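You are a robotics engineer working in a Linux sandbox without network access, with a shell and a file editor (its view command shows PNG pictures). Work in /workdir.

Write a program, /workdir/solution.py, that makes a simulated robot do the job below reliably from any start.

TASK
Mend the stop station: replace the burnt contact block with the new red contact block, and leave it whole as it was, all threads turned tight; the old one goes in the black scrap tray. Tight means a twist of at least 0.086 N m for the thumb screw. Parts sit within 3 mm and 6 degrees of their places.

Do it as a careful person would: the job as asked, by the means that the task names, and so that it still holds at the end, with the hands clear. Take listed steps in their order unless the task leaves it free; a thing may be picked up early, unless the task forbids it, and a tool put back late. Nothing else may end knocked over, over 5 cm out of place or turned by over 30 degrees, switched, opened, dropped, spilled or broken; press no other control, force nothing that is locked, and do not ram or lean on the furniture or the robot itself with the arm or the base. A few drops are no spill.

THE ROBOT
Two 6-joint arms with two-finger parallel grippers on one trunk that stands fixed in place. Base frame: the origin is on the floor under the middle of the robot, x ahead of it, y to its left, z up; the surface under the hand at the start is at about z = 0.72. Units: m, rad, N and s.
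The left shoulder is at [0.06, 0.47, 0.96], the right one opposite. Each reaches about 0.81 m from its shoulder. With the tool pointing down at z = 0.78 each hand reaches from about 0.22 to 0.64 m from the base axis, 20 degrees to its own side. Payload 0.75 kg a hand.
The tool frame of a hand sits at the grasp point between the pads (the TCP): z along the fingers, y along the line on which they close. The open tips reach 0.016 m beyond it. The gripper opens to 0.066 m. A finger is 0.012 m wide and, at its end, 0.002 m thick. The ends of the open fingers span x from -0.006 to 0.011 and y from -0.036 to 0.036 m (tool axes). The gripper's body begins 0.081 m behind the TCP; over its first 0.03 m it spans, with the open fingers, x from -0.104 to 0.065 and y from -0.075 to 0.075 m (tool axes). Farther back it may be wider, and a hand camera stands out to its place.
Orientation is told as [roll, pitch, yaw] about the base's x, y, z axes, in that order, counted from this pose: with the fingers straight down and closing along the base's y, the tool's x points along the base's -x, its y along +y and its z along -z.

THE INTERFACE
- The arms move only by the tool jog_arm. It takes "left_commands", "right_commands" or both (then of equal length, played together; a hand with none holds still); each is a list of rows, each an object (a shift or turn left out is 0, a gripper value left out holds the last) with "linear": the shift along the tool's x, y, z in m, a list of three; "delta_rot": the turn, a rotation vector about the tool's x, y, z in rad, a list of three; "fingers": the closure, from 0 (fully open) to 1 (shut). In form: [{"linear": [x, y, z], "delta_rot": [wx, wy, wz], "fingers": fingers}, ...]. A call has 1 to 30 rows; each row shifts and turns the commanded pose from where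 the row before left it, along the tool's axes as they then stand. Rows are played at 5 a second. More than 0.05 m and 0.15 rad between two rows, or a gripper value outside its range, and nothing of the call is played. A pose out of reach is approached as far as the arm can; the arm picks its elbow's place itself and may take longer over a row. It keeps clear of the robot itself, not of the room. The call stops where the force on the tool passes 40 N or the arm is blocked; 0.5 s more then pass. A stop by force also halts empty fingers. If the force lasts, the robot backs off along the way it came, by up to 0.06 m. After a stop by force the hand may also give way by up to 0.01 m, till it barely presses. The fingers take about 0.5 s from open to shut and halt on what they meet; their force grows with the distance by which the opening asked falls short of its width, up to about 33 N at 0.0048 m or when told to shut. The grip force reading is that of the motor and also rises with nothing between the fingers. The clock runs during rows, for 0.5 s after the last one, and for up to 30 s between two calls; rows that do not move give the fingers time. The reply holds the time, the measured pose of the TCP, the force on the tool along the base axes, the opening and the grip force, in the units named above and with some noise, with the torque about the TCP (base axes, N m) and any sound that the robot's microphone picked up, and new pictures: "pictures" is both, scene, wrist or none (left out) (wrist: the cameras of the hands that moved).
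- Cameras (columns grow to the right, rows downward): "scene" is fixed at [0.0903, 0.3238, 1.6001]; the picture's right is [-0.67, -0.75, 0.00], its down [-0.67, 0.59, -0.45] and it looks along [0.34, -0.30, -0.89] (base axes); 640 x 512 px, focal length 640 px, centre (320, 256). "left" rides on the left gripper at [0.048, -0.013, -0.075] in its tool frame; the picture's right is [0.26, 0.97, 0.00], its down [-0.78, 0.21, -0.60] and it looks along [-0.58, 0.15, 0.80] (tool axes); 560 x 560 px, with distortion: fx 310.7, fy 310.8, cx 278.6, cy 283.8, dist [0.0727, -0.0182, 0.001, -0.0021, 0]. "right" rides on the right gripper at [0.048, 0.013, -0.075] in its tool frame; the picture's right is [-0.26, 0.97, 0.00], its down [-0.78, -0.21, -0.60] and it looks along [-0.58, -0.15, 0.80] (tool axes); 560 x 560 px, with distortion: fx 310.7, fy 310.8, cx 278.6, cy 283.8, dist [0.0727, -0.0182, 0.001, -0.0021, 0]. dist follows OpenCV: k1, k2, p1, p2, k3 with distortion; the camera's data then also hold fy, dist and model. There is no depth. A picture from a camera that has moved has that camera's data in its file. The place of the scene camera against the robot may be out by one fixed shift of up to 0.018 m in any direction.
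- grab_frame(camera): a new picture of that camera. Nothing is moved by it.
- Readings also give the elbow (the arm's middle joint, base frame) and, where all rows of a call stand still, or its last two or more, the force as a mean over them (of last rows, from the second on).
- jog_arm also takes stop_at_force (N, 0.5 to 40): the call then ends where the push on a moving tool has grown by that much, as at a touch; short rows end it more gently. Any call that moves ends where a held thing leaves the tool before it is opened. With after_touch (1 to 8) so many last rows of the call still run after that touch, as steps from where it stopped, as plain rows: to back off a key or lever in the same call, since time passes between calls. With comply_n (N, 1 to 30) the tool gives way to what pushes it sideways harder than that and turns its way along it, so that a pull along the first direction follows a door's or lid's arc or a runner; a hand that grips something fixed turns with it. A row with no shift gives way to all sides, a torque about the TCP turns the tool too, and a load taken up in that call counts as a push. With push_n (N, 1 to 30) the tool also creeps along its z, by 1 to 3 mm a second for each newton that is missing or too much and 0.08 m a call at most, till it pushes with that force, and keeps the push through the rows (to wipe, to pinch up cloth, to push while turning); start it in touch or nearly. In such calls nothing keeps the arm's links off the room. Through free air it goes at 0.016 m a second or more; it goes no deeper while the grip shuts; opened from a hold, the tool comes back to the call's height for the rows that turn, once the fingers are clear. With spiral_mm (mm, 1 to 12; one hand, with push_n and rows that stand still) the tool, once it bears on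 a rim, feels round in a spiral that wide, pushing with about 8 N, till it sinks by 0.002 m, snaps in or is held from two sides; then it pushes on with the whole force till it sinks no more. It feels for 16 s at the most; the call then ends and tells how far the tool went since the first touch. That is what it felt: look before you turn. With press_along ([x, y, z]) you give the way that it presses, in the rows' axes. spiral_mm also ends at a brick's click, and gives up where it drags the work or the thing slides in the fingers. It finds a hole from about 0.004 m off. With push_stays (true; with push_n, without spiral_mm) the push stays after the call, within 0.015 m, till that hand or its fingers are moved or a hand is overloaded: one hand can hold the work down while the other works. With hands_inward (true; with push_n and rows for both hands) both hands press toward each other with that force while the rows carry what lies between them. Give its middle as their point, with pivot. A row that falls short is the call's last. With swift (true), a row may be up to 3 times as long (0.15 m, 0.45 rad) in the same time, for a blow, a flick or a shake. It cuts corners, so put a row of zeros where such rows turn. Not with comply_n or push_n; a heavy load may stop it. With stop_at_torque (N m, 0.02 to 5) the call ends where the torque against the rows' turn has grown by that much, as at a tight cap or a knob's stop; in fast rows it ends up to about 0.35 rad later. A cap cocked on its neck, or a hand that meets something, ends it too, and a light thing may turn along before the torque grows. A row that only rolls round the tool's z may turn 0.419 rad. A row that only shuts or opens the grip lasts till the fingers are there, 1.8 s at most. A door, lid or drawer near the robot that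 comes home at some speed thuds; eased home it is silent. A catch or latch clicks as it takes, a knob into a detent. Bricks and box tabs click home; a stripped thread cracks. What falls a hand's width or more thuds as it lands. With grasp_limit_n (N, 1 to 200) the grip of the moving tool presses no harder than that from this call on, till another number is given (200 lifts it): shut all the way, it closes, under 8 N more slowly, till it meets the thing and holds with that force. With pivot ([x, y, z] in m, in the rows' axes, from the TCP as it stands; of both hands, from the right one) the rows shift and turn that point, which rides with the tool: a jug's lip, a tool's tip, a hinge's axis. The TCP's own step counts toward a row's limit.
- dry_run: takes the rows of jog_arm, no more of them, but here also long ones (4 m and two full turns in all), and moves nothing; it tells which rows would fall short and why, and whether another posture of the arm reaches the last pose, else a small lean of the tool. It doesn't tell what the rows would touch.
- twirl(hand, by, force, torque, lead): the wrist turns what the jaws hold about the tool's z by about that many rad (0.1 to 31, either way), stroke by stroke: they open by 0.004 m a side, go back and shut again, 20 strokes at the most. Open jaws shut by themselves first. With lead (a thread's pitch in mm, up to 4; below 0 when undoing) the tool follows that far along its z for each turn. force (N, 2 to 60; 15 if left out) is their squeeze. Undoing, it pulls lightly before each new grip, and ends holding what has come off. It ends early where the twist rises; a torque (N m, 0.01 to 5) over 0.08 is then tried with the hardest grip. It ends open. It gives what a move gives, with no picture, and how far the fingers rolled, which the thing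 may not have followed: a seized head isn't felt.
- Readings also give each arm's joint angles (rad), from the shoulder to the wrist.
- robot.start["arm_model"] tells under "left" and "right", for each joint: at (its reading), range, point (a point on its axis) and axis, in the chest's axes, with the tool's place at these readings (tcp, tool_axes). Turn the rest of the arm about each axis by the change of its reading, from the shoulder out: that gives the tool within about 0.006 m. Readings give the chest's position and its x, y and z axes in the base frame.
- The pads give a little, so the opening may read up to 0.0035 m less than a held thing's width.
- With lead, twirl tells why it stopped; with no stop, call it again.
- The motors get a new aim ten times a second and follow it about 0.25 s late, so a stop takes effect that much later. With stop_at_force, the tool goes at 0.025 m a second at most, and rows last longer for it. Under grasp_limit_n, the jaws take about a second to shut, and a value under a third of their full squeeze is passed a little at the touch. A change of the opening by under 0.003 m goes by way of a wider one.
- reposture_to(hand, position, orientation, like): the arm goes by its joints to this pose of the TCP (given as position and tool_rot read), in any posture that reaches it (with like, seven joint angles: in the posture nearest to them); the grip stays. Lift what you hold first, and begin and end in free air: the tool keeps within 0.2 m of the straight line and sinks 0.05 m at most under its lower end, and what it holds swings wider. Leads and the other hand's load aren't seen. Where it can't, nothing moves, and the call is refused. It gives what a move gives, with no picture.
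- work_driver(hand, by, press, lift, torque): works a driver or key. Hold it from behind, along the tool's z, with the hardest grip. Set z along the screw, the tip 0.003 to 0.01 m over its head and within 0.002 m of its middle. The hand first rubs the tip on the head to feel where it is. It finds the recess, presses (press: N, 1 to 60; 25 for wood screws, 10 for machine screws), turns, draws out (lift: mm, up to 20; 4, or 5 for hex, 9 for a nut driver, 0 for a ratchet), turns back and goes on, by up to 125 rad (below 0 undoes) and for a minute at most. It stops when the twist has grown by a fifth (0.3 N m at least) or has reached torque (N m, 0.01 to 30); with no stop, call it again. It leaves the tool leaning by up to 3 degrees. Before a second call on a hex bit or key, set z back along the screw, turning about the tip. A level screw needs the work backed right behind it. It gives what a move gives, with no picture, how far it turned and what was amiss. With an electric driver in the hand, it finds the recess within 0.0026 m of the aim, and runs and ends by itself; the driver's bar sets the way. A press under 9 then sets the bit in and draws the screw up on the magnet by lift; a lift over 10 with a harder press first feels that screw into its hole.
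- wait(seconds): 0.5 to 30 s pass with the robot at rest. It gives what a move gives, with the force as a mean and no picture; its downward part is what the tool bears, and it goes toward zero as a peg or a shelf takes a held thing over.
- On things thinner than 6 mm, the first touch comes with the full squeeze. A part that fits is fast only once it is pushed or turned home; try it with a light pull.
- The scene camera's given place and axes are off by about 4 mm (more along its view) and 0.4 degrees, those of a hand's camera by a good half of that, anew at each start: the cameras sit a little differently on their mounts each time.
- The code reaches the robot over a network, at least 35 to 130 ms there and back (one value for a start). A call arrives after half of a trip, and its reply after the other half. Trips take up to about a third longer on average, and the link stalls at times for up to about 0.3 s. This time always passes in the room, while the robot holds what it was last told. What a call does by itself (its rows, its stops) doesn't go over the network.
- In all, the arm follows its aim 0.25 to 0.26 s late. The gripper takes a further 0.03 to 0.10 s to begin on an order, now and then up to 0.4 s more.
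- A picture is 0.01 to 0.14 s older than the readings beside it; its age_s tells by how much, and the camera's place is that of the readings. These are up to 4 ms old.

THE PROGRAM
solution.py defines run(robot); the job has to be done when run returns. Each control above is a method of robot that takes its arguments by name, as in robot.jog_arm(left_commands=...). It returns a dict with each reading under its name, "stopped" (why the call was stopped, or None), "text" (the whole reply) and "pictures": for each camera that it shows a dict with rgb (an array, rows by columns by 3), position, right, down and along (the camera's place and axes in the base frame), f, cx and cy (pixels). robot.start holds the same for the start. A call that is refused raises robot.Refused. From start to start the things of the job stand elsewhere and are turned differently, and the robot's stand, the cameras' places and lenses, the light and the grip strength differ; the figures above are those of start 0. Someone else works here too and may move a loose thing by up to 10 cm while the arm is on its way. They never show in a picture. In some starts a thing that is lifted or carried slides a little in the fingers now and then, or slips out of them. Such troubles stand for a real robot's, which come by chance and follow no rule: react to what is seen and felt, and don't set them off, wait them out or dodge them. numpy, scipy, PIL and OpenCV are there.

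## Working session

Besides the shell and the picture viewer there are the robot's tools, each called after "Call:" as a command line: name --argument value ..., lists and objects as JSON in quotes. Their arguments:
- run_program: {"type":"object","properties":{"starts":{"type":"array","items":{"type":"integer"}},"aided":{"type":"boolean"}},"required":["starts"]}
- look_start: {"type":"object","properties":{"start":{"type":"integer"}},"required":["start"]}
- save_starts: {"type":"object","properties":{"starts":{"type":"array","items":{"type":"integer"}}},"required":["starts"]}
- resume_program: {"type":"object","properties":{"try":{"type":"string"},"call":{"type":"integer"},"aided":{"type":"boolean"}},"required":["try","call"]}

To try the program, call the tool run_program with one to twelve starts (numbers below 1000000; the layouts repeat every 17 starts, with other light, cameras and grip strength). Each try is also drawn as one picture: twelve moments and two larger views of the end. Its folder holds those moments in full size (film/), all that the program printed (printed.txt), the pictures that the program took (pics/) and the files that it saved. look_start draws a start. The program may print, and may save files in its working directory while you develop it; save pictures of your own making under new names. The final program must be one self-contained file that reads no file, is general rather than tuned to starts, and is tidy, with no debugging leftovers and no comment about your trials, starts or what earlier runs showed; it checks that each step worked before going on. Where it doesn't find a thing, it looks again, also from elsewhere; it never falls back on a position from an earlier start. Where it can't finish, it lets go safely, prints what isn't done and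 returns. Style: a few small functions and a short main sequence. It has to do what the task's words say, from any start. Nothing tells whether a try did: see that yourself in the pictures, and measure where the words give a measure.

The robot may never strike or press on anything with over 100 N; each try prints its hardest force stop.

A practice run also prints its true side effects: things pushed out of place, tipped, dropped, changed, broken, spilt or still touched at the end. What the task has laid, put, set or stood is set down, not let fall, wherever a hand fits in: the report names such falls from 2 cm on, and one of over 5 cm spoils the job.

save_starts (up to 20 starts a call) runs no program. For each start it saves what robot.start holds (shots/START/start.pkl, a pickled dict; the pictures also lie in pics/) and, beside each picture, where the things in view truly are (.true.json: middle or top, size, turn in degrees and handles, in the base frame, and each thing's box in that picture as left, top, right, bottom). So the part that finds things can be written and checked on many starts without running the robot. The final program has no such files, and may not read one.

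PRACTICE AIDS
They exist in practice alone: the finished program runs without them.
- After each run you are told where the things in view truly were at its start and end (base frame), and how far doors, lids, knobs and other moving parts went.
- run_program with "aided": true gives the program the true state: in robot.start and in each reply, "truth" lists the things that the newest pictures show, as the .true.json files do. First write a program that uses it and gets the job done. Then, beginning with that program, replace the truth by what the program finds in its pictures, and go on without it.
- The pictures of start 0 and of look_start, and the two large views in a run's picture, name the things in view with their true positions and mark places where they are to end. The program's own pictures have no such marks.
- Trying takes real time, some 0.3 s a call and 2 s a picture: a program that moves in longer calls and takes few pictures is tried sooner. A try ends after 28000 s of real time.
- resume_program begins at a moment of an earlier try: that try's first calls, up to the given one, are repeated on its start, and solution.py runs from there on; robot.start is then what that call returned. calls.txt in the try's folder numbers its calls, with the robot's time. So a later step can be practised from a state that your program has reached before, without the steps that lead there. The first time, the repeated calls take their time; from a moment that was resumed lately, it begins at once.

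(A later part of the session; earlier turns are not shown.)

Call:
resume_program --try "009_start0" --call 205 --aided true

```text
start 0: the program crashed; ended at 451 s after 13 calls; force stops 1, the hardest at 40 N; side effects: station lid is still touched; picture: runs/010_start0/film.png
truly, at the start (base frame, m): stop station base middle [0.372, 0.187, 0.741], turned -113.0 degrees; stop station lid middle [0.368, 0.179, 0.764], turned -113.0 degrees; red contact block middle [0.361, -0.006, 0.735], turned -170.0 degrees; red button head middle [0.387, 0.225, 0.789], turned -113.0 degrees; green button head middle [0.368, 0.179, 0.784], turned -113.0 degrees; blue button head middle [0.349, 0.133, 0.784], turned -113.0 degrees; thumb screw middle [0.381, 0.277, 0.762], turned -113.0 degrees; thumb screw middle [0.429, 0.257, 0.762], turned -113.0 degrees; thumb screw middle [0.308, 0.101, 0.762], turned -113.0 degrees; thumb screw middle [0.356, 0.081, 0.762], turned -113.0 degrees; black scrap tray top [0.459, -0.04, 0.724], turned -104.0 degrees; screw stand middle [0.42, 0.345, 0.744], turned -90.0 degrees; circuit board middle [0.58, 0.28, 0.729], turned -86.0 degrees; small white cup middle [0.58, 0.5, 0.759], turned -90.0 degrees; battery pack middle [0.62, 0.4, 0.731], turned -80.0 degrees; hex key middle [0.655, 0.24, 0.722], turned -85.0 degrees
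truly, at the end (base frame, m): stop station base middle [0.366, 0.189, 0.741], turned -114.0 degrees; white shield plate middle [0.363, 0.181, 0.761], turned -114.0 degrees; stop station lid middle [0.31, 0.445, 0.742], turned -91.0 degrees; red contact block middle [0.361, -0.006, 0.735], turned -170.0 degrees; red button head middle [0.311, 0.495, 0.767], turned -91.0 degrees; green button head middle [0.31, 0.445, 0.762], turned -91.0 degrees; blue button head middle [0.309, 0.395, 0.762], turned -91.0 degrees; thumb screw middle [0.286, 0.54, 0.75], turned 61.0 degrees; thumb screw middle [0.338, 0.539, 0.75], turned 65.0 degrees; thumb screw middle [0.282, 0.35, 0.75], turned 64.0 degrees; thumb screw middle [0.335, 0.349, 0.75], turned 59.0 degrees; black scrap tray top [0.459, -0.04, 0.724], turned -104.0 degrees; screw stand middle [0.42, 0.345, 0.744], turned -90.0 degrees; small white cup middle [0.58, 0.5, 0.759], turned -90.0 degrees; battery pack middle [0.62, 0.4, 0.731], turned -80.0 degrees; circuit board middle [0.58, 0.28, 0.729], turned -86.0 degrees
truly, parts that move: test button slides from 0 (shut) to 4 (open) mm: -0 at the start, -0 to -0 on the way, -0 at the end; flash button slides from 0 (shut) to 4 (open) mm: -0 at the start, -0 to -0 on the way, -0 at the end
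 'right_mean force', 'right_wrist_torque', 'right_finger_gap', 'right_gripper_force', 'right_joint angles', 'right_elbow', "right joints allow a turn about the tool's z of", 'chest position', 'chest axes', 'truth', 'pictures', 'arm_model'])
over t 442.7 p [309.6 449.8 794.6] tilt [0.2 0.1] yaw 90.1 F [2.7 0.9 0.2] Tz 0.03 gap 29.7  
down t 443.7 p [309.8 450.1 784.8] tilt [0.1 0.2] yaw 90.2 F [ 0.6 -0.1  1. ] Tz -0.03 gap 29.7  
      stop station lid [0.309, 0.445, 0.754] -91.0 tilt 1
      thumb screw [0.285, 0.54, 0.752] 61.0 tilt 1
      thumb screw [0.337, 0.54, 0.751] 65.0 tilt 1
      thumb screw [0.282, 0.35, 0.753] 65.0 tilt 1
      thumb screw [0.335, 0.35, 0.752] 60.0 tilt 1
down t 445.4 p [312.1 449.2 780.2] tilt [ 0.7 -0.1] yaw 89.9 F [ 1.2 -1.4  1.8] Tz -0.06 gap 29.7  
      stop station lid [0.312, 0.444, 0.75] -91.0 tilt 1
      thumb screw [0.287, 0.539, 0.75] 61.0 tilt 2
      thumb screw [0.339, 0.538, 0.75] 65.0 tilt 2
      thumb screw [0.284, 0.349, 0.75] 65.0 tilt 0
      thumb screw [0.336, 0.349, 0.75] 59.0 tilt 0
down t 447.0 p [311.2 450.4 775.4] tilt [0.3 0.1] yaw 90.0 F [-0.2 -0.5  1.8] Tz 0.04 gap 29.7  
      stop station lid [0.311, 0.445, 0.745] -91.0 tilt 1
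      thumb screw [0.286, 0.54, 0.75] 61.0 tilt 0
      thumb screw [0.338, 0.539, 0.75] 65.0 tilt 1
      thumb screw [0.283, 0.351, 0.75] 65.0 tilt 2
      thumb screw [0.335, 0.35, 0.75] 59.0 tilt 2
down t 448.8 p [309.8 450.4 771.5] tilt [0.2 0.2] yaw 89.8 F [-0.6  0.7 14.7] Tz -0.04 gap 29.5  
      stop station lid [0.31, 0.445, 0.742] -91.0 tilt 0
      thumb screw [0.286, 0.54, 0.75] 61.0 tilt 0
      thumb screw [0.338, 0.539, 0.75] 65.0 tilt 0
      thumb screw [0.282, 0.35, 0.75] 64.0 tilt 0
      thumb screw [0.335, 0.349, 0.75] 59.0 tilt 0
Traceback (most recent call last):
  File "solution.py", line 455, in run
    L.move(P(z),step=.005); show(L,'down'); L.view(); truth(L.reply,['lid','thumb'])
    ~~~~~~^^^^^^^^^^^^^^^^
  File "solution.py", line 362, in move
    raise Trouble(f'the {self.side} hand was stopped: {self.reply["stopped"]}')
<run_path>.Trouble: the left hand was stopped: stopped in row 2 (left hand): the force on the tool passed its limit at 40 N (the readings are from after the stop); the commanded pose is now the measured one
```

```bash
cd /workdir && cat mk.sh && cat dev/a_geom.py dev/b_vis.py
```

```text
cat dev/a_geom.py dev/b_vis.py dev/c_arm.py dev/dbg.py "$@" > solution.py
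import cv2
import numpy as np
from scipy.ndimage import gaussian_filter1d, map_coordinates
from scipy.spatial.transform import Rotation

MM, DEG = 1e-3, np.pi / 180
TABLE = 0.72
DOWN = np.diag([-1.0, 1.0, -1.0])


class Trouble(Exception):
    """A step that could not be done."""


# ---------------------------------------------------------------- geometry

def rot(v):
    return Rotation.from_rotvec(v).as_matrix()


def rotvec(R):
    return Rotation.from_matrix(R).as_rotvec()


def pose(R=np.eye(3), p=(0, 0, 0)):
    T = np.eye(4)
    T[:3, :3], T[:3, 3] = R, p
    return T


def inv(T):
    return pose(T[:3, :3].T, -T[:3, :3].T @ T[:3, 3])


def apply(T, points):
    return np.asarray(points) @ T[:3, :3].T + T[:3, 3]


def nudged(T, x):
    """T shifted by x[:3] and turned about its own origin by x[3:], both in the outer axes."""
    return pose(rot(x[3:]) @ T[:3, :3], T[:3, 3] + x[:3])


def difference(A, B):
    """The nudge that takes B to A."""
    return np.r_[A[:3, 3] - B[:3, 3], rotvec(A[:3, :3] @ B[:3, :3].T)]


def raised(T, dz):
    return pose(T[:3, :3], T[:3, 3] + [0, 0, dz])


def on_table(x, y, yaw):
    return pose(rot([0, 0, yaw]), [x, y, TABLE])


def yaw_of(T):
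    return np.arctan2(-T[0, 1], T[1, 1])


def wrap(angle, period=2 * np.pi):
    return (angle + period / 2) % period - period / 2


def upright(p, yaw):
    """The tool at p, fingers straight down."""
    return pose(rot([0, 0, yaw]) @ DOWN, p)


def lathe(x, y, profile, n=32):
    """Points of an upright round body; all in mm, the profile as (radius, height) pairs."""
    a = np.arange(n) * 2 * np.pi / n
    return MM * np.vstack([np.c_[x + r * np.cos(a), y + r * np.sin(a), np.full(n, z)] for r, z in profile])


def box(half_x, half_y, z0, z1, x=0, y=0):
    """Corners of a box; all in mm."""
    return MM * np.array([[x + a * half_x, y + b * half_y, z] for a in (-1, 1) for b in (-1, 1) for z in (z0, z1)])


# ---------------------------------------------------------------- shapes of the things
# A shape is a list of convex parts (colour, points); a part without a colour only hides others.

SCREWS = [(x, y) for x in (-95, 95) for y in (-26, 26)]
BUTTON = [(12.2, 66.3), (12.2, 73.65), (11.3, 75.2)]
MUSHROOM = [(13.2, 66.6), (18.7, 73.7), (18.7, 81.4), (17.7, 82.4), (10.2, 86.2)]
LID = ([('yellow', box(104.9, 35.9, 23.65, 57)), ('red', lathe(-50, 0, MUSHROOM)),
        ('green', lathe(0, 0, BUTTON)), ('blue', lathe(50, 0, BUTTON))]
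       + [(None, lathe(x, y, [(8, 57), (8, 73)], 12)) for x, y in SCREWS])


def finger_edges(gap):
    """Short pieces of the fingertips' outline, in the tool frame."""
    pieces, t = [], np.linspace(0.15, 0.9, 8)[:, None]
    for s in (-1, 1):
        front, back, outer = np.array([[7.9, 0, 16.4], [-1.55, -0.2 * s, 16], [7.63, 2.5 * s, 16.4]])
        for a, b in ((front, back), (back, back + [-8.5, 2.2 * s, -25]), (outer + [5.2, 10.3 * s, -25], outer)):
            pieces.append(np.stack([a + t * (b - a), a + (t + 0.01 * s) * (b - a)], 1) * MM + [0, s * gap / 2, 0])
    return np.concatenate(pieces)


def finger_bodies(gap):
    """Convex bodies that cover the fingers, in the tool frame."""
    blade = [[9, -0.5, 17], [-3, -0.5, 17], [9, 3, 17], [-26, 3, -55], [22, 30, -50], [26, 4, -45], [-15, 30, -55]]
    root = [[24, 3, -25], [24, 32, -30], [-30, 3, -60], [-30, 40, -60], [30, 3, -62], [30, 40, -62]]
    return [(np.array(b) * MM + [0, gap / 2, 0]) * [1, s, 1] for s in (-1, 1) for b in (blade, root)]


# ---------------------------------------------------------------- seeing

COLOURS = {
    'dark': lambda r, g, b: 110 - np.maximum(np.maximum(r, g), b),
    'yellow': lambda r, g, b: np.minimum(r - b, 1.5 * (g - b)),
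    'red': lambda r, g, b: r - 1.4 * g,
    'green': lambda r, g, b: np.minimum(g - r, 1.5 * (g - b)),
    'blue': lambda r, g, b: b - r,
}


class View:
    """A picture with its camera, which sits at `mount` on a `carrier` (a hand, or the camera itself)."""

    def __init__(self, picture):
        self.rgb = picture['rgb'].astype(np.float32)
        axes = np.column_stack([picture['right'], picture['down'], picture['along']])
        self.carrier, self.mount = pose(Rotation.from_matrix(axes).as_matrix(), picture['position']), np.eye(4)
        self.focal = np.array([picture['f'], picture.get('fy', picture['f'])])
        self.centre = np.array([picture['cx'], picture['cy']])
        self.dist = np.array(picture.get('dist', np.zeros(5)), float)
        self.fingers, self.layers = [], {}

    @property
    def camera(self):
        return self.carrier @ self.mount

    def layer(self, colour):
        if colour not in self.layers:
            self.layers[colour] = np.maximum(COLOURS[colour](*np.moveaxis(self.rgb, 2, 0)), 0)
        return self.layers[colour]

    def pixels(self, points):
        """Where points in the camera's frame show."""
        x, y = points[..., 0] / points[..., 2], points[..., 1] / points[..., 2]
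        k1, k2, p1, p2, k3 = self.dist
        r = np.minimum(x * x + y * y, 3)
        g = 1 + r * (k1 + r * (k2 + r * k3))
        bent = [x * g + 2 * p1 * x * y + p2 * (r + 2 * x * x), y * g + 2 * p2 * x * y + p1 * (r + 2 * y * y)]
        return np.stack(bent, -1) * self.focal + self.centre

    def project(self, points):
        return self.pixels(apply(inv(self.camera), points))

    def at_height(self, pixels, z):
        """The points at height z that show at these pixels."""
        K = np.array([[self.focal[0], 0, self.centre[0]], [0, self.focal[1], self.centre[1]], [0, 0, 1]])
        flat = cv2.undistortPoints(np.array(pixels, float).reshape(-1, 1, 2), K, self.dist)[:, 0]
        rays, eye = np.c_[flat, np.ones(len(flat))] @ self.camera[:3, :3].T, self.camera[:3, 3]
        return eye + rays * ((z - eye[2]) / rays[:, 2:])

    def edges(self, colour, pixels, normals, reach):
        """The steps out of this colour near the pixels, along the normals, and which are clear."""
        t = np.arange(-reach - 3, reach + 3.01, 0.5)
        line = pixels[:, None] + t[:, None] * normals[:, None]
        side = (normals[:, ::-1] * [1, -1])[:, None]
        profile = sum(map_coordinates(self.layer(colour), (line + k * side).T[::-1], order=1, mode='nearest').T
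                      for k in (-1, 0, 1)) / 3
        fall = -2 * gaussian_filter1d(profile, 1.6, axis=1, order=1, mode='nearest')
        i, k = np.arange(len(pixels)), 6 + (fall * np.exp(-0.5 * (t / reach) ** 2))[:, 6:-6].argmax(1)
        for _ in range(2):
            k = k - 1 + np.argmax([fall[i, k - 1], fall[i, k], fall[i, k + 1]], 0)
        a, b, c = fall[i, k - 1], fall[i, k], fall[i, k + 1]
        offset = t[k] + 0.25 * np.clip((a - c) / np.minimum(a - 2 * b + c, -1e-6), -2, 2)
        return pixels + offset[:, None] * normals, b > 6


def hull(points):
    """Indices and flat coordinates of the outline of points in a camera's frame."""
    flat = points[:, :2] / np.maximum(points[:, 2:], 0.004)
    order = cv2.convexHull(flat.astype(np.float32), returnPoints=False)[:, 0]
    return order, flat[order]


def within(polygon, points, margin):
    side = np.roll(polygon, -1, 0) - polygon
    out = side[:, ::-1] * [1, -1] / (np.linalg.norm(side, axis=1)[:, None] + 1e-12)
    return (np.einsum('ijk,jk->ij', points[:, None] - polygon, out) < margin).all(1)


def normals_of(view, pieces):
    pixels = view.pixels(pieces)
    along = pixels[:, 1] - pixels[:, 0]
    return pixels[:, 0], along[:, ::-1] * [1, -1] / np.linalg.norm(along, axis=1)[:, None]


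def outline(view, shape, to_camera):
    """For each coloured part, the points of its outline that show: (colour, points, pixels, normals)."""
    seen = [apply(to_camera, points) for _, points in shape]
    hulls, far = [hull(p) for p in seen], [np.linalg.norm(p.mean(0)) for p in seen]
    fingers = [hull(apply(inv(view.mount), body))[1] for body in view.fingers]
    for k, (colour, points) in enumerate(shape):
        if colour is None:
            continue
        order, flat = hulls[k]
        count = np.clip(np.linalg.norm(np.roll(flat, -1, 0) - flat, axis=1) * view.focal[0] / 4, 1, 90).astype(int)
        a, b = points[np.repeat(order, count)], points[np.repeat(np.roll(order, -1), count)]
        t = np.concatenate([(np.arange(n) + 0.5) / n for n in count])[:, None]
        pieces = np.stack([a + t * (b - a), a + (t + 0.01) * (b - a)], 1)
        local = apply(to_camera, pieces)
        pixels, normals = normals_of(view, local)
        flat = local[:, 0, :2] / local[:, 0, 2:]
        shows = (local[:, 0, 2] > 0.02) & (pixels > 6).all(1) & (pixels < np.array(view.rgb.shape[1::-1]) - 7).all(1)
        for cover in fingers + [hulls[j][1] for j in range(1, len(shape)) if k == 0 or far[j] < far[k]]:
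            shows &= ~within(cover, flat, 3 / view.focal[0])
        if shows.any():
            yield colour, pieces[shows, 0], pixels[shows], normals[shows]


def robust_step(misses, x, spread, scale):
    """One Gauss-Newton step on pixel misses that ignores outliers; x is held to 0 by `spread`."""
    r, free = misses(x), np.flatnonzero(spread)
    J = np.array([(misses(x + 1e-6 * np.eye(len(x))[i]) - r) / 1e-6 for i in free]).T
    weight, prior = 0.25 / (scale ** 2 + r ** 2), 1 / spread[free] ** 2
    x = x.copy()
    x[free] -= np.linalg.solve(J.T @ (J * weight[:, None]) + np.diag(prior), J.T @ (weight * r) + prior * x[free])
    return x


def fit(view, shape, place, thing_spread, carrier_spread, reach=16):
    """Fits a shape's outline to the picture by moving the thing and the camera's carrier within their spreads.

    Returns the thing's pose, the carrier's nudge, and the share of the outline that matches.
    """
    x, spread, share = np.zeros(12), np.r_[thing_spread, carrier_spread], 0

    def to_camera(x):
        return inv(nudged(view.carrier, x[6:]) @ view.mount) @ nudged(place, x[:6])

    while reach > 1.9:
        found = [(points, normals, *view.edges(colour, pixels, normals, round(reach)))
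                 for colour, points, pixels, normals in outline(view, shape, to_camera(x))]
        if sum(part[3].sum() for part in found) < 12:
            return place, np.zeros(6), 0
        points, normals, targets, clear = map(np.concatenate, zip(*found))

        def misses(x):
            return ((view.pixels(apply(to_camera(x), points)) - targets) * normals).sum(1)[clear]

        for _ in range(3):
            x = robust_step(misses, x, spread, max(0.5, reach / 4))
        share, reach = (abs(misses(x)) < 1).sum() / len(points), reach * 0.75
    return nudged(place, x[:6]), x[6:], share


def true_mount(view, gap):
    """The camera's place on the hand, from where the fingertips show, and the share of them that matches."""
    pieces, x = finger_edges(gap), np.zeros(3)
    for reach in (14, 12, 9, 6, 4, 3):
        pixels, normals = normals_of(view, apply(inv(view.mount), pieces - x))
        targets, clear = view.edges('dark', pixels, -normals, reach)

        def misses(x):
            return ((view.pixels(apply(inv(view.mount), pieces[:, 0] - x)) - targets) * normals).sum(1)[clear]

        for _ in range(3):
            x = robust_step(misses, x, np.full(3, 4 * MM), reach / 6)
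    return pose(p=x) @ view.mount, (abs(misses(x)) < 0.7).sum() / len(pieces)
```

```bash
cd /workdir && cat dev/c_arm.py dev/dbg.py dev/e7.py; ls runs dev tmp
```

```text
# ---------------------------------------------------------------- moving

JOINTS = [0, 1, 3, 4, 5, 6]
STICK = np.array([2.5, 10, 6, 3, 3.5, 3]) * 1e-3     # by how much a joint's aim must lead before it moves
OPEN = 0.066


class Hand:
    """One arm. Its poses are true ones: the readings plus the error that its camera has shown."""

    def __init__(self, robot, side):
        self.robot, self.side = robot, side
        model, chest = robot.start['arm_model'][side], np.array(robot.start['chest position'])
        self.zero, self.limits = np.array(model['at'])[JOINTS], np.array(model['range'])[JOINTS]
        self.points, self.axes = np.array(model['point'])[JOINTS] + chest, np.array(model['axis'])[JOINTS]
        self.axes /= np.linalg.norm(self.axes, axis=1)[:, None]
        self.home = pose(Rotation.from_matrix(np.array(model['tool_axes']).T).as_matrix(), model['tcp'] + chest)
        self.shoulder = self.points[1]
        self.error, self.lead = np.zeros(6), np.zeros(6)
        self.doubt = np.r_[0, 0, 4 * MM, 3 * DEG, 3 * DEG, 4 * DEG]
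        self.note(robot.start)
        self.mount = inv(self.read) @ View(robot.start['pictures'][side]).camera

    def note(self, reply):
        """Takes in the readings of a reply."""
        self.reply = reply
        turn = Rotation.from_euler('xyz', reply[self.side + '_tool_rot']).as_matrix()
        self.read = pose(turn @ DOWN, reply[self.side + '_position'])
        self.joints = self.solve(self.read, np.array(reply[self.side + '_joint angles'])[JOINTS])
        self.gap, self.force = reply[self.side + '_finger_gap'], np.array(reply[self.side + '_ft_force'])
        return reply

    @property
    def pose(self):
        return nudged(self.read, self.error)

    def forward(self, joints):
        """The read pose at these joint angles, and its Jacobian."""
        T, axes, points = np.eye(4), [], []
        for R, axis, point in zip(rot(self.axes * (joints - self.zero)[:, None]), self.axes, self.points):
            axes.append(T[:3, :3] @ axis)
            points.append(apply(T, point))
            T = T @ pose(R, point - R @ point)
        T = T @ self.home
        return T, np.vstack([np.cross(axes, T[:3, 3] - points).T, np.transpose(axes)])

    def solve(self, read, joints):
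        for _ in range(40):
            T, J = self.forward(joints)
            miss = difference(read, T)
            if abs(miss).max() < 1e-6:
                break
            step = np.linalg.solve(J.T @ J + 1e-5 * np.eye(6), J.T @ miss)
            joints = joints + step / max(1, abs(step).max() / 0.4)
        return joints

    def joints_for(self, target):
        """Joint angles for a true pose; None where it is out of reach."""
        read = nudged(target, -self.error)
        out = read[:3, 3] - self.shoulder
        swing = np.arctan2(out[1], out[0]) * self.axes[0, 2]
        roll = wrap(swing - yaw_of(read) * self.axes[0, 2]) * np.sign(self.axes[0, 2] * self.axes[5, 2]) * -1
        joints = self.solve(read, np.array([swing, 0.5, 1.4, 0, 1.2, roll]))
        margin = np.array([0.05, 0.025, 0.33, 0.05, 0.05, 0.05])
        fits = (joints > self.limits[:, 0] + margin).all() and (joints < self.limits[:, 1] - margin).all()
        return joints if fits and abs(difference(read, self.forward(joints)[0])).max() < 1e-4 else None

    def jog(self, rows, **options):
        return self.note(self.robot.jog_arm(**{self.side + '_commands': rows}, **options))

    def play(self, path, **options):
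        """Plays a list of aims, the first of which is the present one."""
        steps = [inv(a) @ b for a, b in zip(path, path[1:])]
        rows = [{'linear': T[:3, 3].tolist(), 'delta_rot': rotvec(T[:3, :3]).tolist()} for T in steps]
        while len(rows) > 30:
            self.jog(rows[:30])
            rows = rows[30:]
        return self.jog(rows, **options)

    def move(self, target, step=0.03, **options):
        """Goes straight to a true pose, leading each joint by as much as its friction holds it back."""
        goal = self.joints_for(target)
        if goal is None:
            raise Trouble(f'the {self.side} hand cannot reach {target[:3, 3].round(3)}')
        aim = goal + STICK * np.clip((goal - self.joints) / 1.5e-3, -1, 1)
        first, last = self.forward(self.joints + self.lead)[0], self.forward(aim)[0]
        turn = (aim[0] - self.joints[0]) * self.axes[0, 2] + (aim[5] - self.joints[5]) * self.axes[5, 2]
        turn += wrap(yaw_of(last) - yaw_of(first) - turn)
        rest = difference(last, nudged(first, np.r_[0, 0, 0, 0, 0, turn]))
        n = int(max(np.linalg.norm(rest[:3]) / step, (abs(turn) + np.linalg.norm(rest[3:])) / 0.13)) + 1
        self.play([nudged(nudged(first, np.r_[0, 0, 0, 0, 0, turn * t]), rest * t) for t in np.linspace(0, 1, n + 1)], **options)
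        self.lead = np.clip(aim - self.joints, -STICK, STICK)
        if self.reply['stopped'] and 'stop_at_force' not in options:
            raise Trouble(f'the {self.side} hand was stopped: {self.reply["stopped"]}')

    def settle(self, target, slack=0.7 * MM, tries=6, step=0.03):
        """Moves to a true pose and corrects until the readings agree with it."""
        for _ in range(tries):
            self.move(target, step)
            miss = difference(target, self.pose)
            if np.linalg.norm(miss[:3]) < slack and np.linalg.norm(miss[3:]) < slack / 0.07:
                break

    def relax(self):
        """Takes the lead off the joints, so that they do not creep on."""
        self.play([self.forward(self.joints + self.lead)[0], self.forward(self.joints)[0]])
        self.lead = np.zeros(6)

    def roll_rows(self, angle, rate=0.41):
        n = int(abs(angle) / rate) + 1
        return [{'delta_rot': [0, 0, angle / n]} for _ in range(n)]

    def fingers(self, gap, **options):
        self.jog([{'fingers': float(np.clip(1 - gap / OPEN, 0, 1))}], **options)

    def view(self):
        """A new picture from the hand."""
        view = View(self.jog([{'linear': [0, 0, 0]}], pictures='wrist')['pictures'][self.side])
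        view.carrier, view.mount, view.fingers = self.pose, self.mount, finger_bodies(self.gap)
        return view


import pickle
np.set_printoptions(precision=4, suppress=True, linewidth=220)
LOG=[]
_note=Hand.note
def _n(self,reply):
    r=_note(self,reply)
    LOG.append(dict(side=self.side,error=self.error.copy(),mount=getattr(self,'mount',None),reply=reply))
    return r
Hand.note=_n
def dump(): pickle.dump(LOG,open('log.pkl','wb'))
def things(r,name): return [t for t in r['truth'] if t['name']==name]
def true_place(r,name):
    t=things(r,name)[0]; c=t.get('centre',t.get('top')); return on_table(c[0],c[1],t['yaw']*DEG)
def extra(r): return [l for l in r['text'].split('\n') if not l.startswith(('left_','right_','chest','t:')) and 'joints allow' not in l]
def show(h,tag,ref=None):
    d=h.pose if ref is None else inv(ref)@h.pose
    print(tag,'t',h.reply['t'],'p',np.round(d[:3,3]*1e3,1),'tilt',np.round(np.degrees(d[:2,2]),1),'yaw %.1f'%np.degrees(yaw_of(d)),'F',h.force,'Tz',h.reply[h.side+'_wrist_torque'][2],'gap %.1f'%(h.gap*1e3),h.reply['stopped'] or '',extra(h.reply) or '')
def truth(r,names=('station','contact','thumb')):
    for t in r.get('truth',[]):
        if any(n in t['name'] for n in names): print('     ',t['name'],t.get('centre'),t.get('yaw'),'tilt',t.get('tilt'))
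def look(h,shape,place,sxy=5*MM,syaw=1*DEG,reach=16):
    v=h.view(); T,x,share=fit(v,shape,place,np.r_[sxy,sxy,0,0,0,syaw],h.doubt,reach)
    if share>.5:
        h.error=difference(nudged(h.pose,x),h.read); h.doubt=np.r_[0,0,1*MM,.5*DEG,.5*DEG,.5*DEG]
    print('   look share %.2f'%share,'moved',np.round((T[:2,3]-place[:2,3])*1e3,1),'%.2f'%np.degrees(yaw_of(T)-yaw_of(place)),'err',np.round(h.error[2]*1e3,1),np.round(np.degrees(h.error[3:]),2))
    return T if share>.5 else place
def calib(h):
    v=View(h.robot.start['pictures'][h.side]); v.mount=h.mount; m,s=true_mount(v,OPEN); print('mount',h.side,np.round((m[:3,3]-h.mount[:3,3])*1e3,1),s); h.mount=m
def roll_yaw(h,p,q6):
    out=p-h.shoulder; az=np.arctan2(out[1],out[0])
    return az+q6*np.sign(h.axes[5,2])+h.error[5]
def undo(h,S,x,y,n=9):
    at=lambda z: upright(apply(S,np.array([x,y,z])*MM),a0)
    a0=roll_yaw(h,apply(S,[x*MM,y*MM,0]),-2.6*np.sign(h.axes[5,2]))
    h.move(at(110)); h.fingers(0.025)
    h.settle(at(95),1.5*MM); S=look(h,LID,S)
    for k in range(n):
        z=79+min(5,.66*k)
        if k==0 or np.linalg.norm(difference(at(z),h.pose)[:3])>1.2*MM: h.settle(at(z),step=.007); h.relax()
        h.jog([{'fingers':1}]+h.roll_rows(-5.2)+[{'linear':[0,0,0]}]*2+[{'fingers':1-.025/OPEN}]+h.roll_rows(5.2),grasp_limit_n=15)
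        if k%3==0: S=look(h,LID,S)
    h.move(at(115))
    return S
def resume(robot,run):
    """Hands with the calibration of an earlier try."""
    old=pickle.load(open(f'/workdir/runs/{run}/log.pkl','rb')); now=robot.start; first=old[0]['reply']
    robot.start=first; H=[Hand(robot,'left'),Hand(robot,'right')]
    for h in H:
        l=[l for l in old if l['side']==h.side and l['reply']['t']<=now['t']+.01][-1]
        if l['mount'] is not None: h.mount=l['mount']; h.error=l['error']
        else: calib(h)
        if h.error.any(): h.doubt=np.r_[0,0,1*MM,.5*DEG,.5*DEG,.5*DEG]
        h.note(now)
    return H
def run(robot):
  try:
    print(robot.start.keys())
    L,R=resume(robot,'009_start0')
    S=on_table(.363,.181,-114*DEG)
    R.move(upright([0.3,-0.2,1.0],0))
    at=lambda x,y,z,a=0: upright(apply(S,np.array([x,y,z])*MM),yaw_of(S)+a)
    P=lambda z: upright([.31,.45,TABLE+z*MM],np.pi/2)
    L.move(P(170)); L.settle(P(75),2*MM); show(L,'over'); 
    for z in (65,60,55,50,45):
        L.move(P(z),step=.005); show(L,'down'); L.view(); truth(L.reply,['lid','thumb'])
    L.fingers(.045); L.move(P(150)); L.view(); truth(L.reply,['lid','thumb']); L.fingers(OPEN)
    for x,y,z,a in [(0,0,150,1.57),(0,0,110,1.57),(0,0,80,1.57),(0,-50,80,1.57),(0,-80,60,1.57),(0,-80,90,1.57),(-80,-20,90,1.57),(80,-20,90,1.57),(80,0,90,3.14),(130,0,80,3.14),(0,0,90,3.14),(-70,0,90,0)]:
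        L.move(at(x,y,z,a)); L.view()
    L.move(at(0,0,150,1.57),pictures='both'); truth(L.reply,['plate','base'])
  finally: dump()
dev:
a_geom.py
b_vis.py
c_arm.py
crop.py
dbg.py
e1.py
e2.py
e3.py
e4.py
e5.py
e6.py
e7.py
kin0.py
lib0.py
mont.py
vis0.py

runs:
002_start1
003_start0
004_start8
005_start1
005_start8
006_start0
007_start0
008_start0
009_start0
010_start0

tmp:
f1.py
f2.py
g1.py
k1.py
m.png
m2.png
ov.py
ov0.png
ov1.png
ov2.png
reach.py
t.py
```

```bash
cd /workdir && cat runs/010_start0/printed.txt | cut -c1-260 | head -60; cat dev/mont.py dev/crop.py; ls runs/010_start0 runs/010_start0/pics
```

```text
dict_keys(['stopped', 'text', 't', 'left_position', 'left_tool_rot', 'left_ft_force', 'left_mean force', 'left_wrist_torque', 'left_finger_gap', 'left_gripper_force', 'left_joint angles', 'left_elbow', 'right_position', 'right_tool_rot', 'right_ft_force', 'rig
over t 442.7 p [309.6 449.8 794.6] tilt [0.2 0.1] yaw 90.1 F [2.7 0.9 0.2] Tz 0.03 gap 29.7  
down t 443.7 p [309.8 450.1 784.8] tilt [0.1 0.2] yaw 90.2 F [ 0.6 -0.1  1. ] Tz -0.03 gap 29.7  
      stop station lid [0.309, 0.445, 0.754] -91.0 tilt 1
      thumb screw [0.285, 0.54, 0.752] 61.0 tilt 1
      thumb screw [0.337, 0.54, 0.751] 65.0 tilt 1
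      thumb screw [0.282, 0.35, 0.753] 65.0 tilt 1
      thumb screw [0.335, 0.35, 0.752] 60.0 tilt 1
down t 445.4 p [312.1 449.2 780.2] tilt [ 0.7 -0.1] yaw 89.9 F [ 1.2 -1.4  1.8] Tz -0.06 gap 29.7  
      stop station lid [0.312, 0.444, 0.75] -91.0 tilt 1
      thumb screw [0.287, 0.539, 0.75] 61.0 tilt 2
      thumb screw [0.339, 0.538, 0.75] 65.0 tilt 2
      thumb screw [0.284, 0.349, 0.75] 65.0 tilt 0
      thumb screw [0.336, 0.349, 0.75] 59.0 tilt 0
down t 447.0 p [311.2 450.4 775.4] tilt [0.3 0.1] yaw 90.0 F [-0.2 -0.5  1.8] Tz 0.04 gap 29.7  
      stop station lid [0.311, 0.445, 0.745] -91.0 tilt 1
      thumb screw [0.286, 0.54, 0.75] 61.0 tilt 0
      thumb screw [0.338, 0.539, 0.75] 65.0 tilt 1
      thumb screw [0.283, 0.351, 0.75] 65.0 tilt 2
      thumb screw [0.335, 0.35, 0.75] 59.0 tilt 2
down t 448.8 p [309.8 450.4 771.5] tilt [0.2 0.2] yaw 89.8 F [-0.6  0.7 14.7] Tz -0.04 gap 29.5  
      stop station lid [0.31, 0.445, 0.742] -91.0 tilt 0
      thumb screw [0.286, 0.54, 0.75] 61.0 tilt 0
      thumb screw [0.338, 0.539, 0.75] 65.0 tilt 0
      thumb screw [0.282, 0.35, 0.75] 64.0 tilt 0
      thumb screw [0.335, 0.349, 0.75] 59.0 tilt 0
Traceback (most recent call last):
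  File "solution.py", line 455, in run
    L.move(P(z),step=.005); show(L,'down'); L.view(); truth(L.reply,['lid','thumb'])
    ~~~~~~^^^^^^^^^^^^^^^^
  File "solution.py", line 362, in move
    raise Trouble(f'the {self.side} hand was stopped: {self.reply["stopped"]}')
<run_path>.Trouble: the left hand was stopped: stopped in row 2 (left hand): the force on the tool passed its limit at 40 N (the readings are from after the stop); the commanded pose is now the measured one
import sys, cv2, numpy as np
# usage: mont.py out ncols scale files...
out,n,sc=sys.argv[1],int(sys.argv[2]),float(sys.argv[3])
ims=[]
for f in sys.argv[4:]:
    im=cv2.imread(f); im=cv2.resize(im,None,fx=sc,fy=sc,interpolation=cv2.INTER_AREA if sc<1 else cv2.INTER_CUBIC)
    cv2.putText(im,f.split('/')[-1][:-4],(4,16),0,0.5,(0,255,255),1); ims.append(im)
h=max(i.shape[0] for i in ims); w=max(i.shape[1] for i in ims)
ims=[cv2.copyMakeBorder(i,0,h-i.shape[0],0,w-i.shape[1],0) for i in ims]
while len(ims)%n: ims.append(ims[0]*0)
cv2.imwrite(out,np.vstack([np.hstack(ims[i:i+n]) for i in range(0,len(ims),n)]))
import sys, cv2, numpy as np
# crop.py out ncols scale file:x0,y0,x1,y1 ...
out,n,sc=sys.argv[1],int(sys.argv[2]),float(sys.argv[3])
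ims=[]
for a in sys.argv[4:]:
    f,b=a.split(':'); x0,y0,x1,y1=map(int,b.split(','))
    im=cv2.resize(cv2.imread(f)[y0:y1,x0:x1],None,fx=sc,fy=sc,interpolation=cv2.INTER_CUBIC)
    st=10 if sc>=4 else 20 if sc>=2 else 50
    for x in range((x0//st+1)*st,x1,st):
        X=int((x-x0+.5)*sc); cv2.line(im,(X,0),(X,5),(0,255,255)); 
        if x%(2*st)==0: cv2.putText(im,str(x),(X-12,16),0,0.38,(0,255,255))
    for y in range((y0//st+1)*st,y1,st):
        Y=int((y-y0+.5)*sc); cv2.line(im,(0,Y),(5,Y),(0,255,255)); 
        if y%(2*st)==0: cv2.putText(im,str(y),(7,Y+4),0,0.38,(0,255,255))
    ims.append(im)
h=max(i.shape[0] for i in ims); w=max(i.shape[1] for i in ims)
ims=[cv2.copyMakeBorder(i,0,h-i.shape[0]+2,0,w-i.shape[1]+2,0) for i in ims]
while len(ims)%n: ims.append(ims[0]*0)
cv2.imwrite(out,np.vstack([np.hstack(ims[i:i+n]) for i in range(0,len(ims),n)]))
runs/010_start0:
calls.txt
film
film.png
log.pkl
pics
printed.txt
solution.py

runs/010_start0/pics:
240_right.json
240_right.png
246_left.json
246_left.png
248_left.json
248_left.png
251_left.json
251_left.png
253_left.json
253_left.png
```

```bash
cd /workdir && sed -i 's/(65,60,55,50,45)/(65,58,53)/' dev/e7.py && sh mk.sh dev/e7.py
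```

```text
(no output)
```

Call:
resume_program --try "009_start0" --call 205 --aided true

```text
start 0: the program ran to its end; ended at 490 s after 39 calls; force stops 0; side effects: none; picture: runs/011_start0/film.png
truly, at the start (base frame, m): stop station base middle [0.372, 0.187, 0.741], turned -113.0 degrees; stop station lid middle [0.368, 0.179, 0.764], turned -113.0 degrees; red contact block middle [0.361, -0.006, 0.735], turned -170.0 degrees; red button head middle [0.387, 0.225, 0.789], turned -113.0 degrees; green button head middle [0.368, 0.179, 0.784], turned -113.0 degrees; blue button head middle [0.349, 0.133, 0.784], turned -113.0 degrees; thumb screw middle [0.381, 0.277, 0.762], turned -113.0 degrees; thumb screw middle [0.429, 0.257, 0.762], turned -113.0 degrees; thumb screw middle [0.308, 0.101, 0.762], turned -113.0 degrees; thumb screw middle [0.356, 0.081, 0.762], turned -113.0 degrees; black scrap tray top [0.459, -0.04, 0.724], turned -104.0 degrees; screw stand middle [0.42, 0.345, 0.744], turned -90.0 degrees; circuit board middle [0.58, 0.28, 0.729], turned -86.0 degrees; small white cup middle [0.58, 0.5, 0.759], turned -90.0 degrees; battery pack middle [0.62, 0.4, 0.731], turned -80.0 degrees; hex key middle [0.655, 0.24, 0.722], turned -85.0 degrees
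truly, at the end (base frame, m): stop station base middle [0.366, 0.189, 0.741], turned -114.0 degrees; white shield plate middle [0.363, 0.181, 0.761], turned -114.0 degrees; stop station lid middle [0.309, 0.444, 0.742], turned -91.0 degrees; red contact block middle [0.361, -0.006, 0.735], turned -170.0 degrees; black scrap tray top [0.459, -0.04, 0.724], turned -104.0 degrees; screw stand middle [0.42, 0.345, 0.744], turned -90.0 degrees; test button middle [0.592, 0.11, 0.772], slid to -0.0 (shut 0.0, open 0.004); circuit board middle [0.58, 0.28, 0.729], turned -86.0 degrees; flash button middle [0.592, 0.06, 0.772], slid to -0.0 (shut 0.0, open 0.004); black scrap tray middle [0.459, -0.04, 0.732], turned -104.0 degrees; hex key middle [0.655, 0.24, 0.722], turned -85.0 degrees; battery pack middle [0.62, 0.4, 0.731], turned -80.0 degrees; tester lid clamp middle [0.671, -0.068, 0.817], turned to 90.0 degrees (shut 0.0, open 90.0); tester lid middle [0.728, 0.03, 0.8], turned to -0.0 degrees (shut 0.0, open 100.0); small white cup middle [0.58, 0.5, 0.759], turned -90.0 degrees; sprung pin bed middle [0.73, 0.03, 0.768], slid to -0.0 (shut 0.0, open 0.001)
truly, parts that move: flash button slides from 0 (shut) to 4 (open) mm: -0 at the start, -0 to -0 on the way, -0 at the end; test button slides from 0 (shut) to 4 (open) mm: -0 at the start, -0 to -0 on the way, -0 at the end; tester lid clamp turns from 0 (shut) to 90 (open) degrees: 90 at the start, 90 to 90 on the way, 90 at the end; tester lid turns from 0 (shut) to 100 (open) degrees: -0 at the start, -0 to -0 on the way, -0 at the end; sprung pin bed slides from 0 (shut) to 1 (open) mm: -0 at the start, -0 to -0 on the way, -0 at the end
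dict_keys(['stopped', 'text', 't', 'left_position', 'left_tool_rot', 'left_ft_force', 'left_mean force', 'left_wrist_torque', 'left_finger_gap', 'left_gripper_force', 'left_joint angles', 'left_elbow', 'right_position', 'right_tool_rot', 'right_ft_force', 'right_mean force', 'right_wrist_torque', 'right_finger_gap', 'right_gripper_force', 'right_joint angles', 'right_elbow', "right joints allow a turn about the tool's z of", 'chest position', 'chest axes', 'truth', 'pictures', 'arm_model'])
over t 443.3 p [309.5 449.2 794.4] tilt [0.2 0.1] yaw 89.8 F [ 2.1 -0.5  0.1] Tz 0.06 gap 29.7  
down t 444.3 p [309.3 449.7 784.4] tilt [-0.1  0.2] yaw 89.8 F [-1.1 -0.5  1.7] Tz -0.06 gap 29.7  
      stop station lid [0.309, 0.445, 0.754] -91.0 tilt 1
      thumb screw [0.285, 0.54, 0.752] 61.0 tilt 1
      thumb screw [0.337, 0.539, 0.751] 65.0 tilt 1
      thumb screw [0.281, 0.35, 0.753] 64.0 tilt 1
      thumb screw [0.334, 0.349, 0.752] 59.0 tilt 1
down t 446.1 p [309.3 449.7 778.1] tilt [ 0.2 -0.1] yaw 90.1 F [ 3.2 -0.5  2.6] Tz -0.08 gap 29.7  
      stop station lid [0.309, 0.444, 0.747] -91.0 tilt 1
      thumb screw [0.284, 0.539, 0.75] 61.0 tilt 1
      thumb screw [0.336, 0.539, 0.75] 65.0 tilt 1
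      thumb screw [0.281, 0.349, 0.75] 65.0 tilt 1
      thumb screw [0.333, 0.349, 0.75] 60.0 tilt 1
down t 447.9 p [308.9 449.8 773.5] tilt [-0.  0.] yaw 90.1 F [-5.2  0.9  2.7] Tz 0.03 gap 29.7  
      stop station lid [0.308, 0.444, 0.743] -91.0 tilt 1
      thumb screw [0.284, 0.539, 0.75] 61.0 tilt 0
      thumb screw [0.336, 0.539, 0.75] 65.0 tilt 0
      thumb screw [0.281, 0.35, 0.75] 65.0 tilt 0
      thumb screw [0.333, 0.349, 0.75] 60.0 tilt 0
      stop station lid [0.309, 0.444, 0.742] -91.0 tilt 0
      thumb screw [0.285, 0.54, 0.75] 61.0 tilt 2
      thumb screw [0.336, 0.539, 0.75] 65.0 tilt 0
      thumb screw [0.283, 0.35, 0.75] 65.0 tilt 2
      thumb screw [0.333, 0.349, 0.75] 60.0 tilt 0
      stop station base [0.366, 0.189, 0.741] -114.0 tilt 0
      white shield plate [0.363, 0.181, 0.761] -114.0 tilt 0
```

```bash
cd /workdir && ls runs/011_start0/pics/*.png | tr '\n' ' '; f=$(ls runs/011_start0/pics/*left.png | tail -13); python dev/mont.py tmp/m.png 3 1 $(echo $f | cut -d' ' -f1-6);  python dev/mont.py tmp/m2.png 3 1 $(echo $f | cut -d' ' -f7-12)
```

```text
runs/011_start0/pics/241_right.png runs/011_start0/pics/247_left.png runs/011_start0/pics/249_left.png runs/011_start0/pics/251_left.png runs/011_start0/pics/254_left.png runs/011_start0/pics/258_left.png runs/011_start0/pics/260_left.png runs/011_start0/pics/262_left.png runs/011_start0/pics/264_left.png runs/011_start0/pics/266_left.png runs/011_start0/pics/268_left.png runs/011_start0/pics/270_left.png runs/011_start0/pics/272_left.png runs/011_start0/pics/274_left.png runs/011_start0/pics/276_left.png runs/011_start0/pics/278_left.png runs/011_start0/pics/281_left.png runs/011_start0/pics/282_left.png runs/011_start0/pics/282_scene.png 
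```

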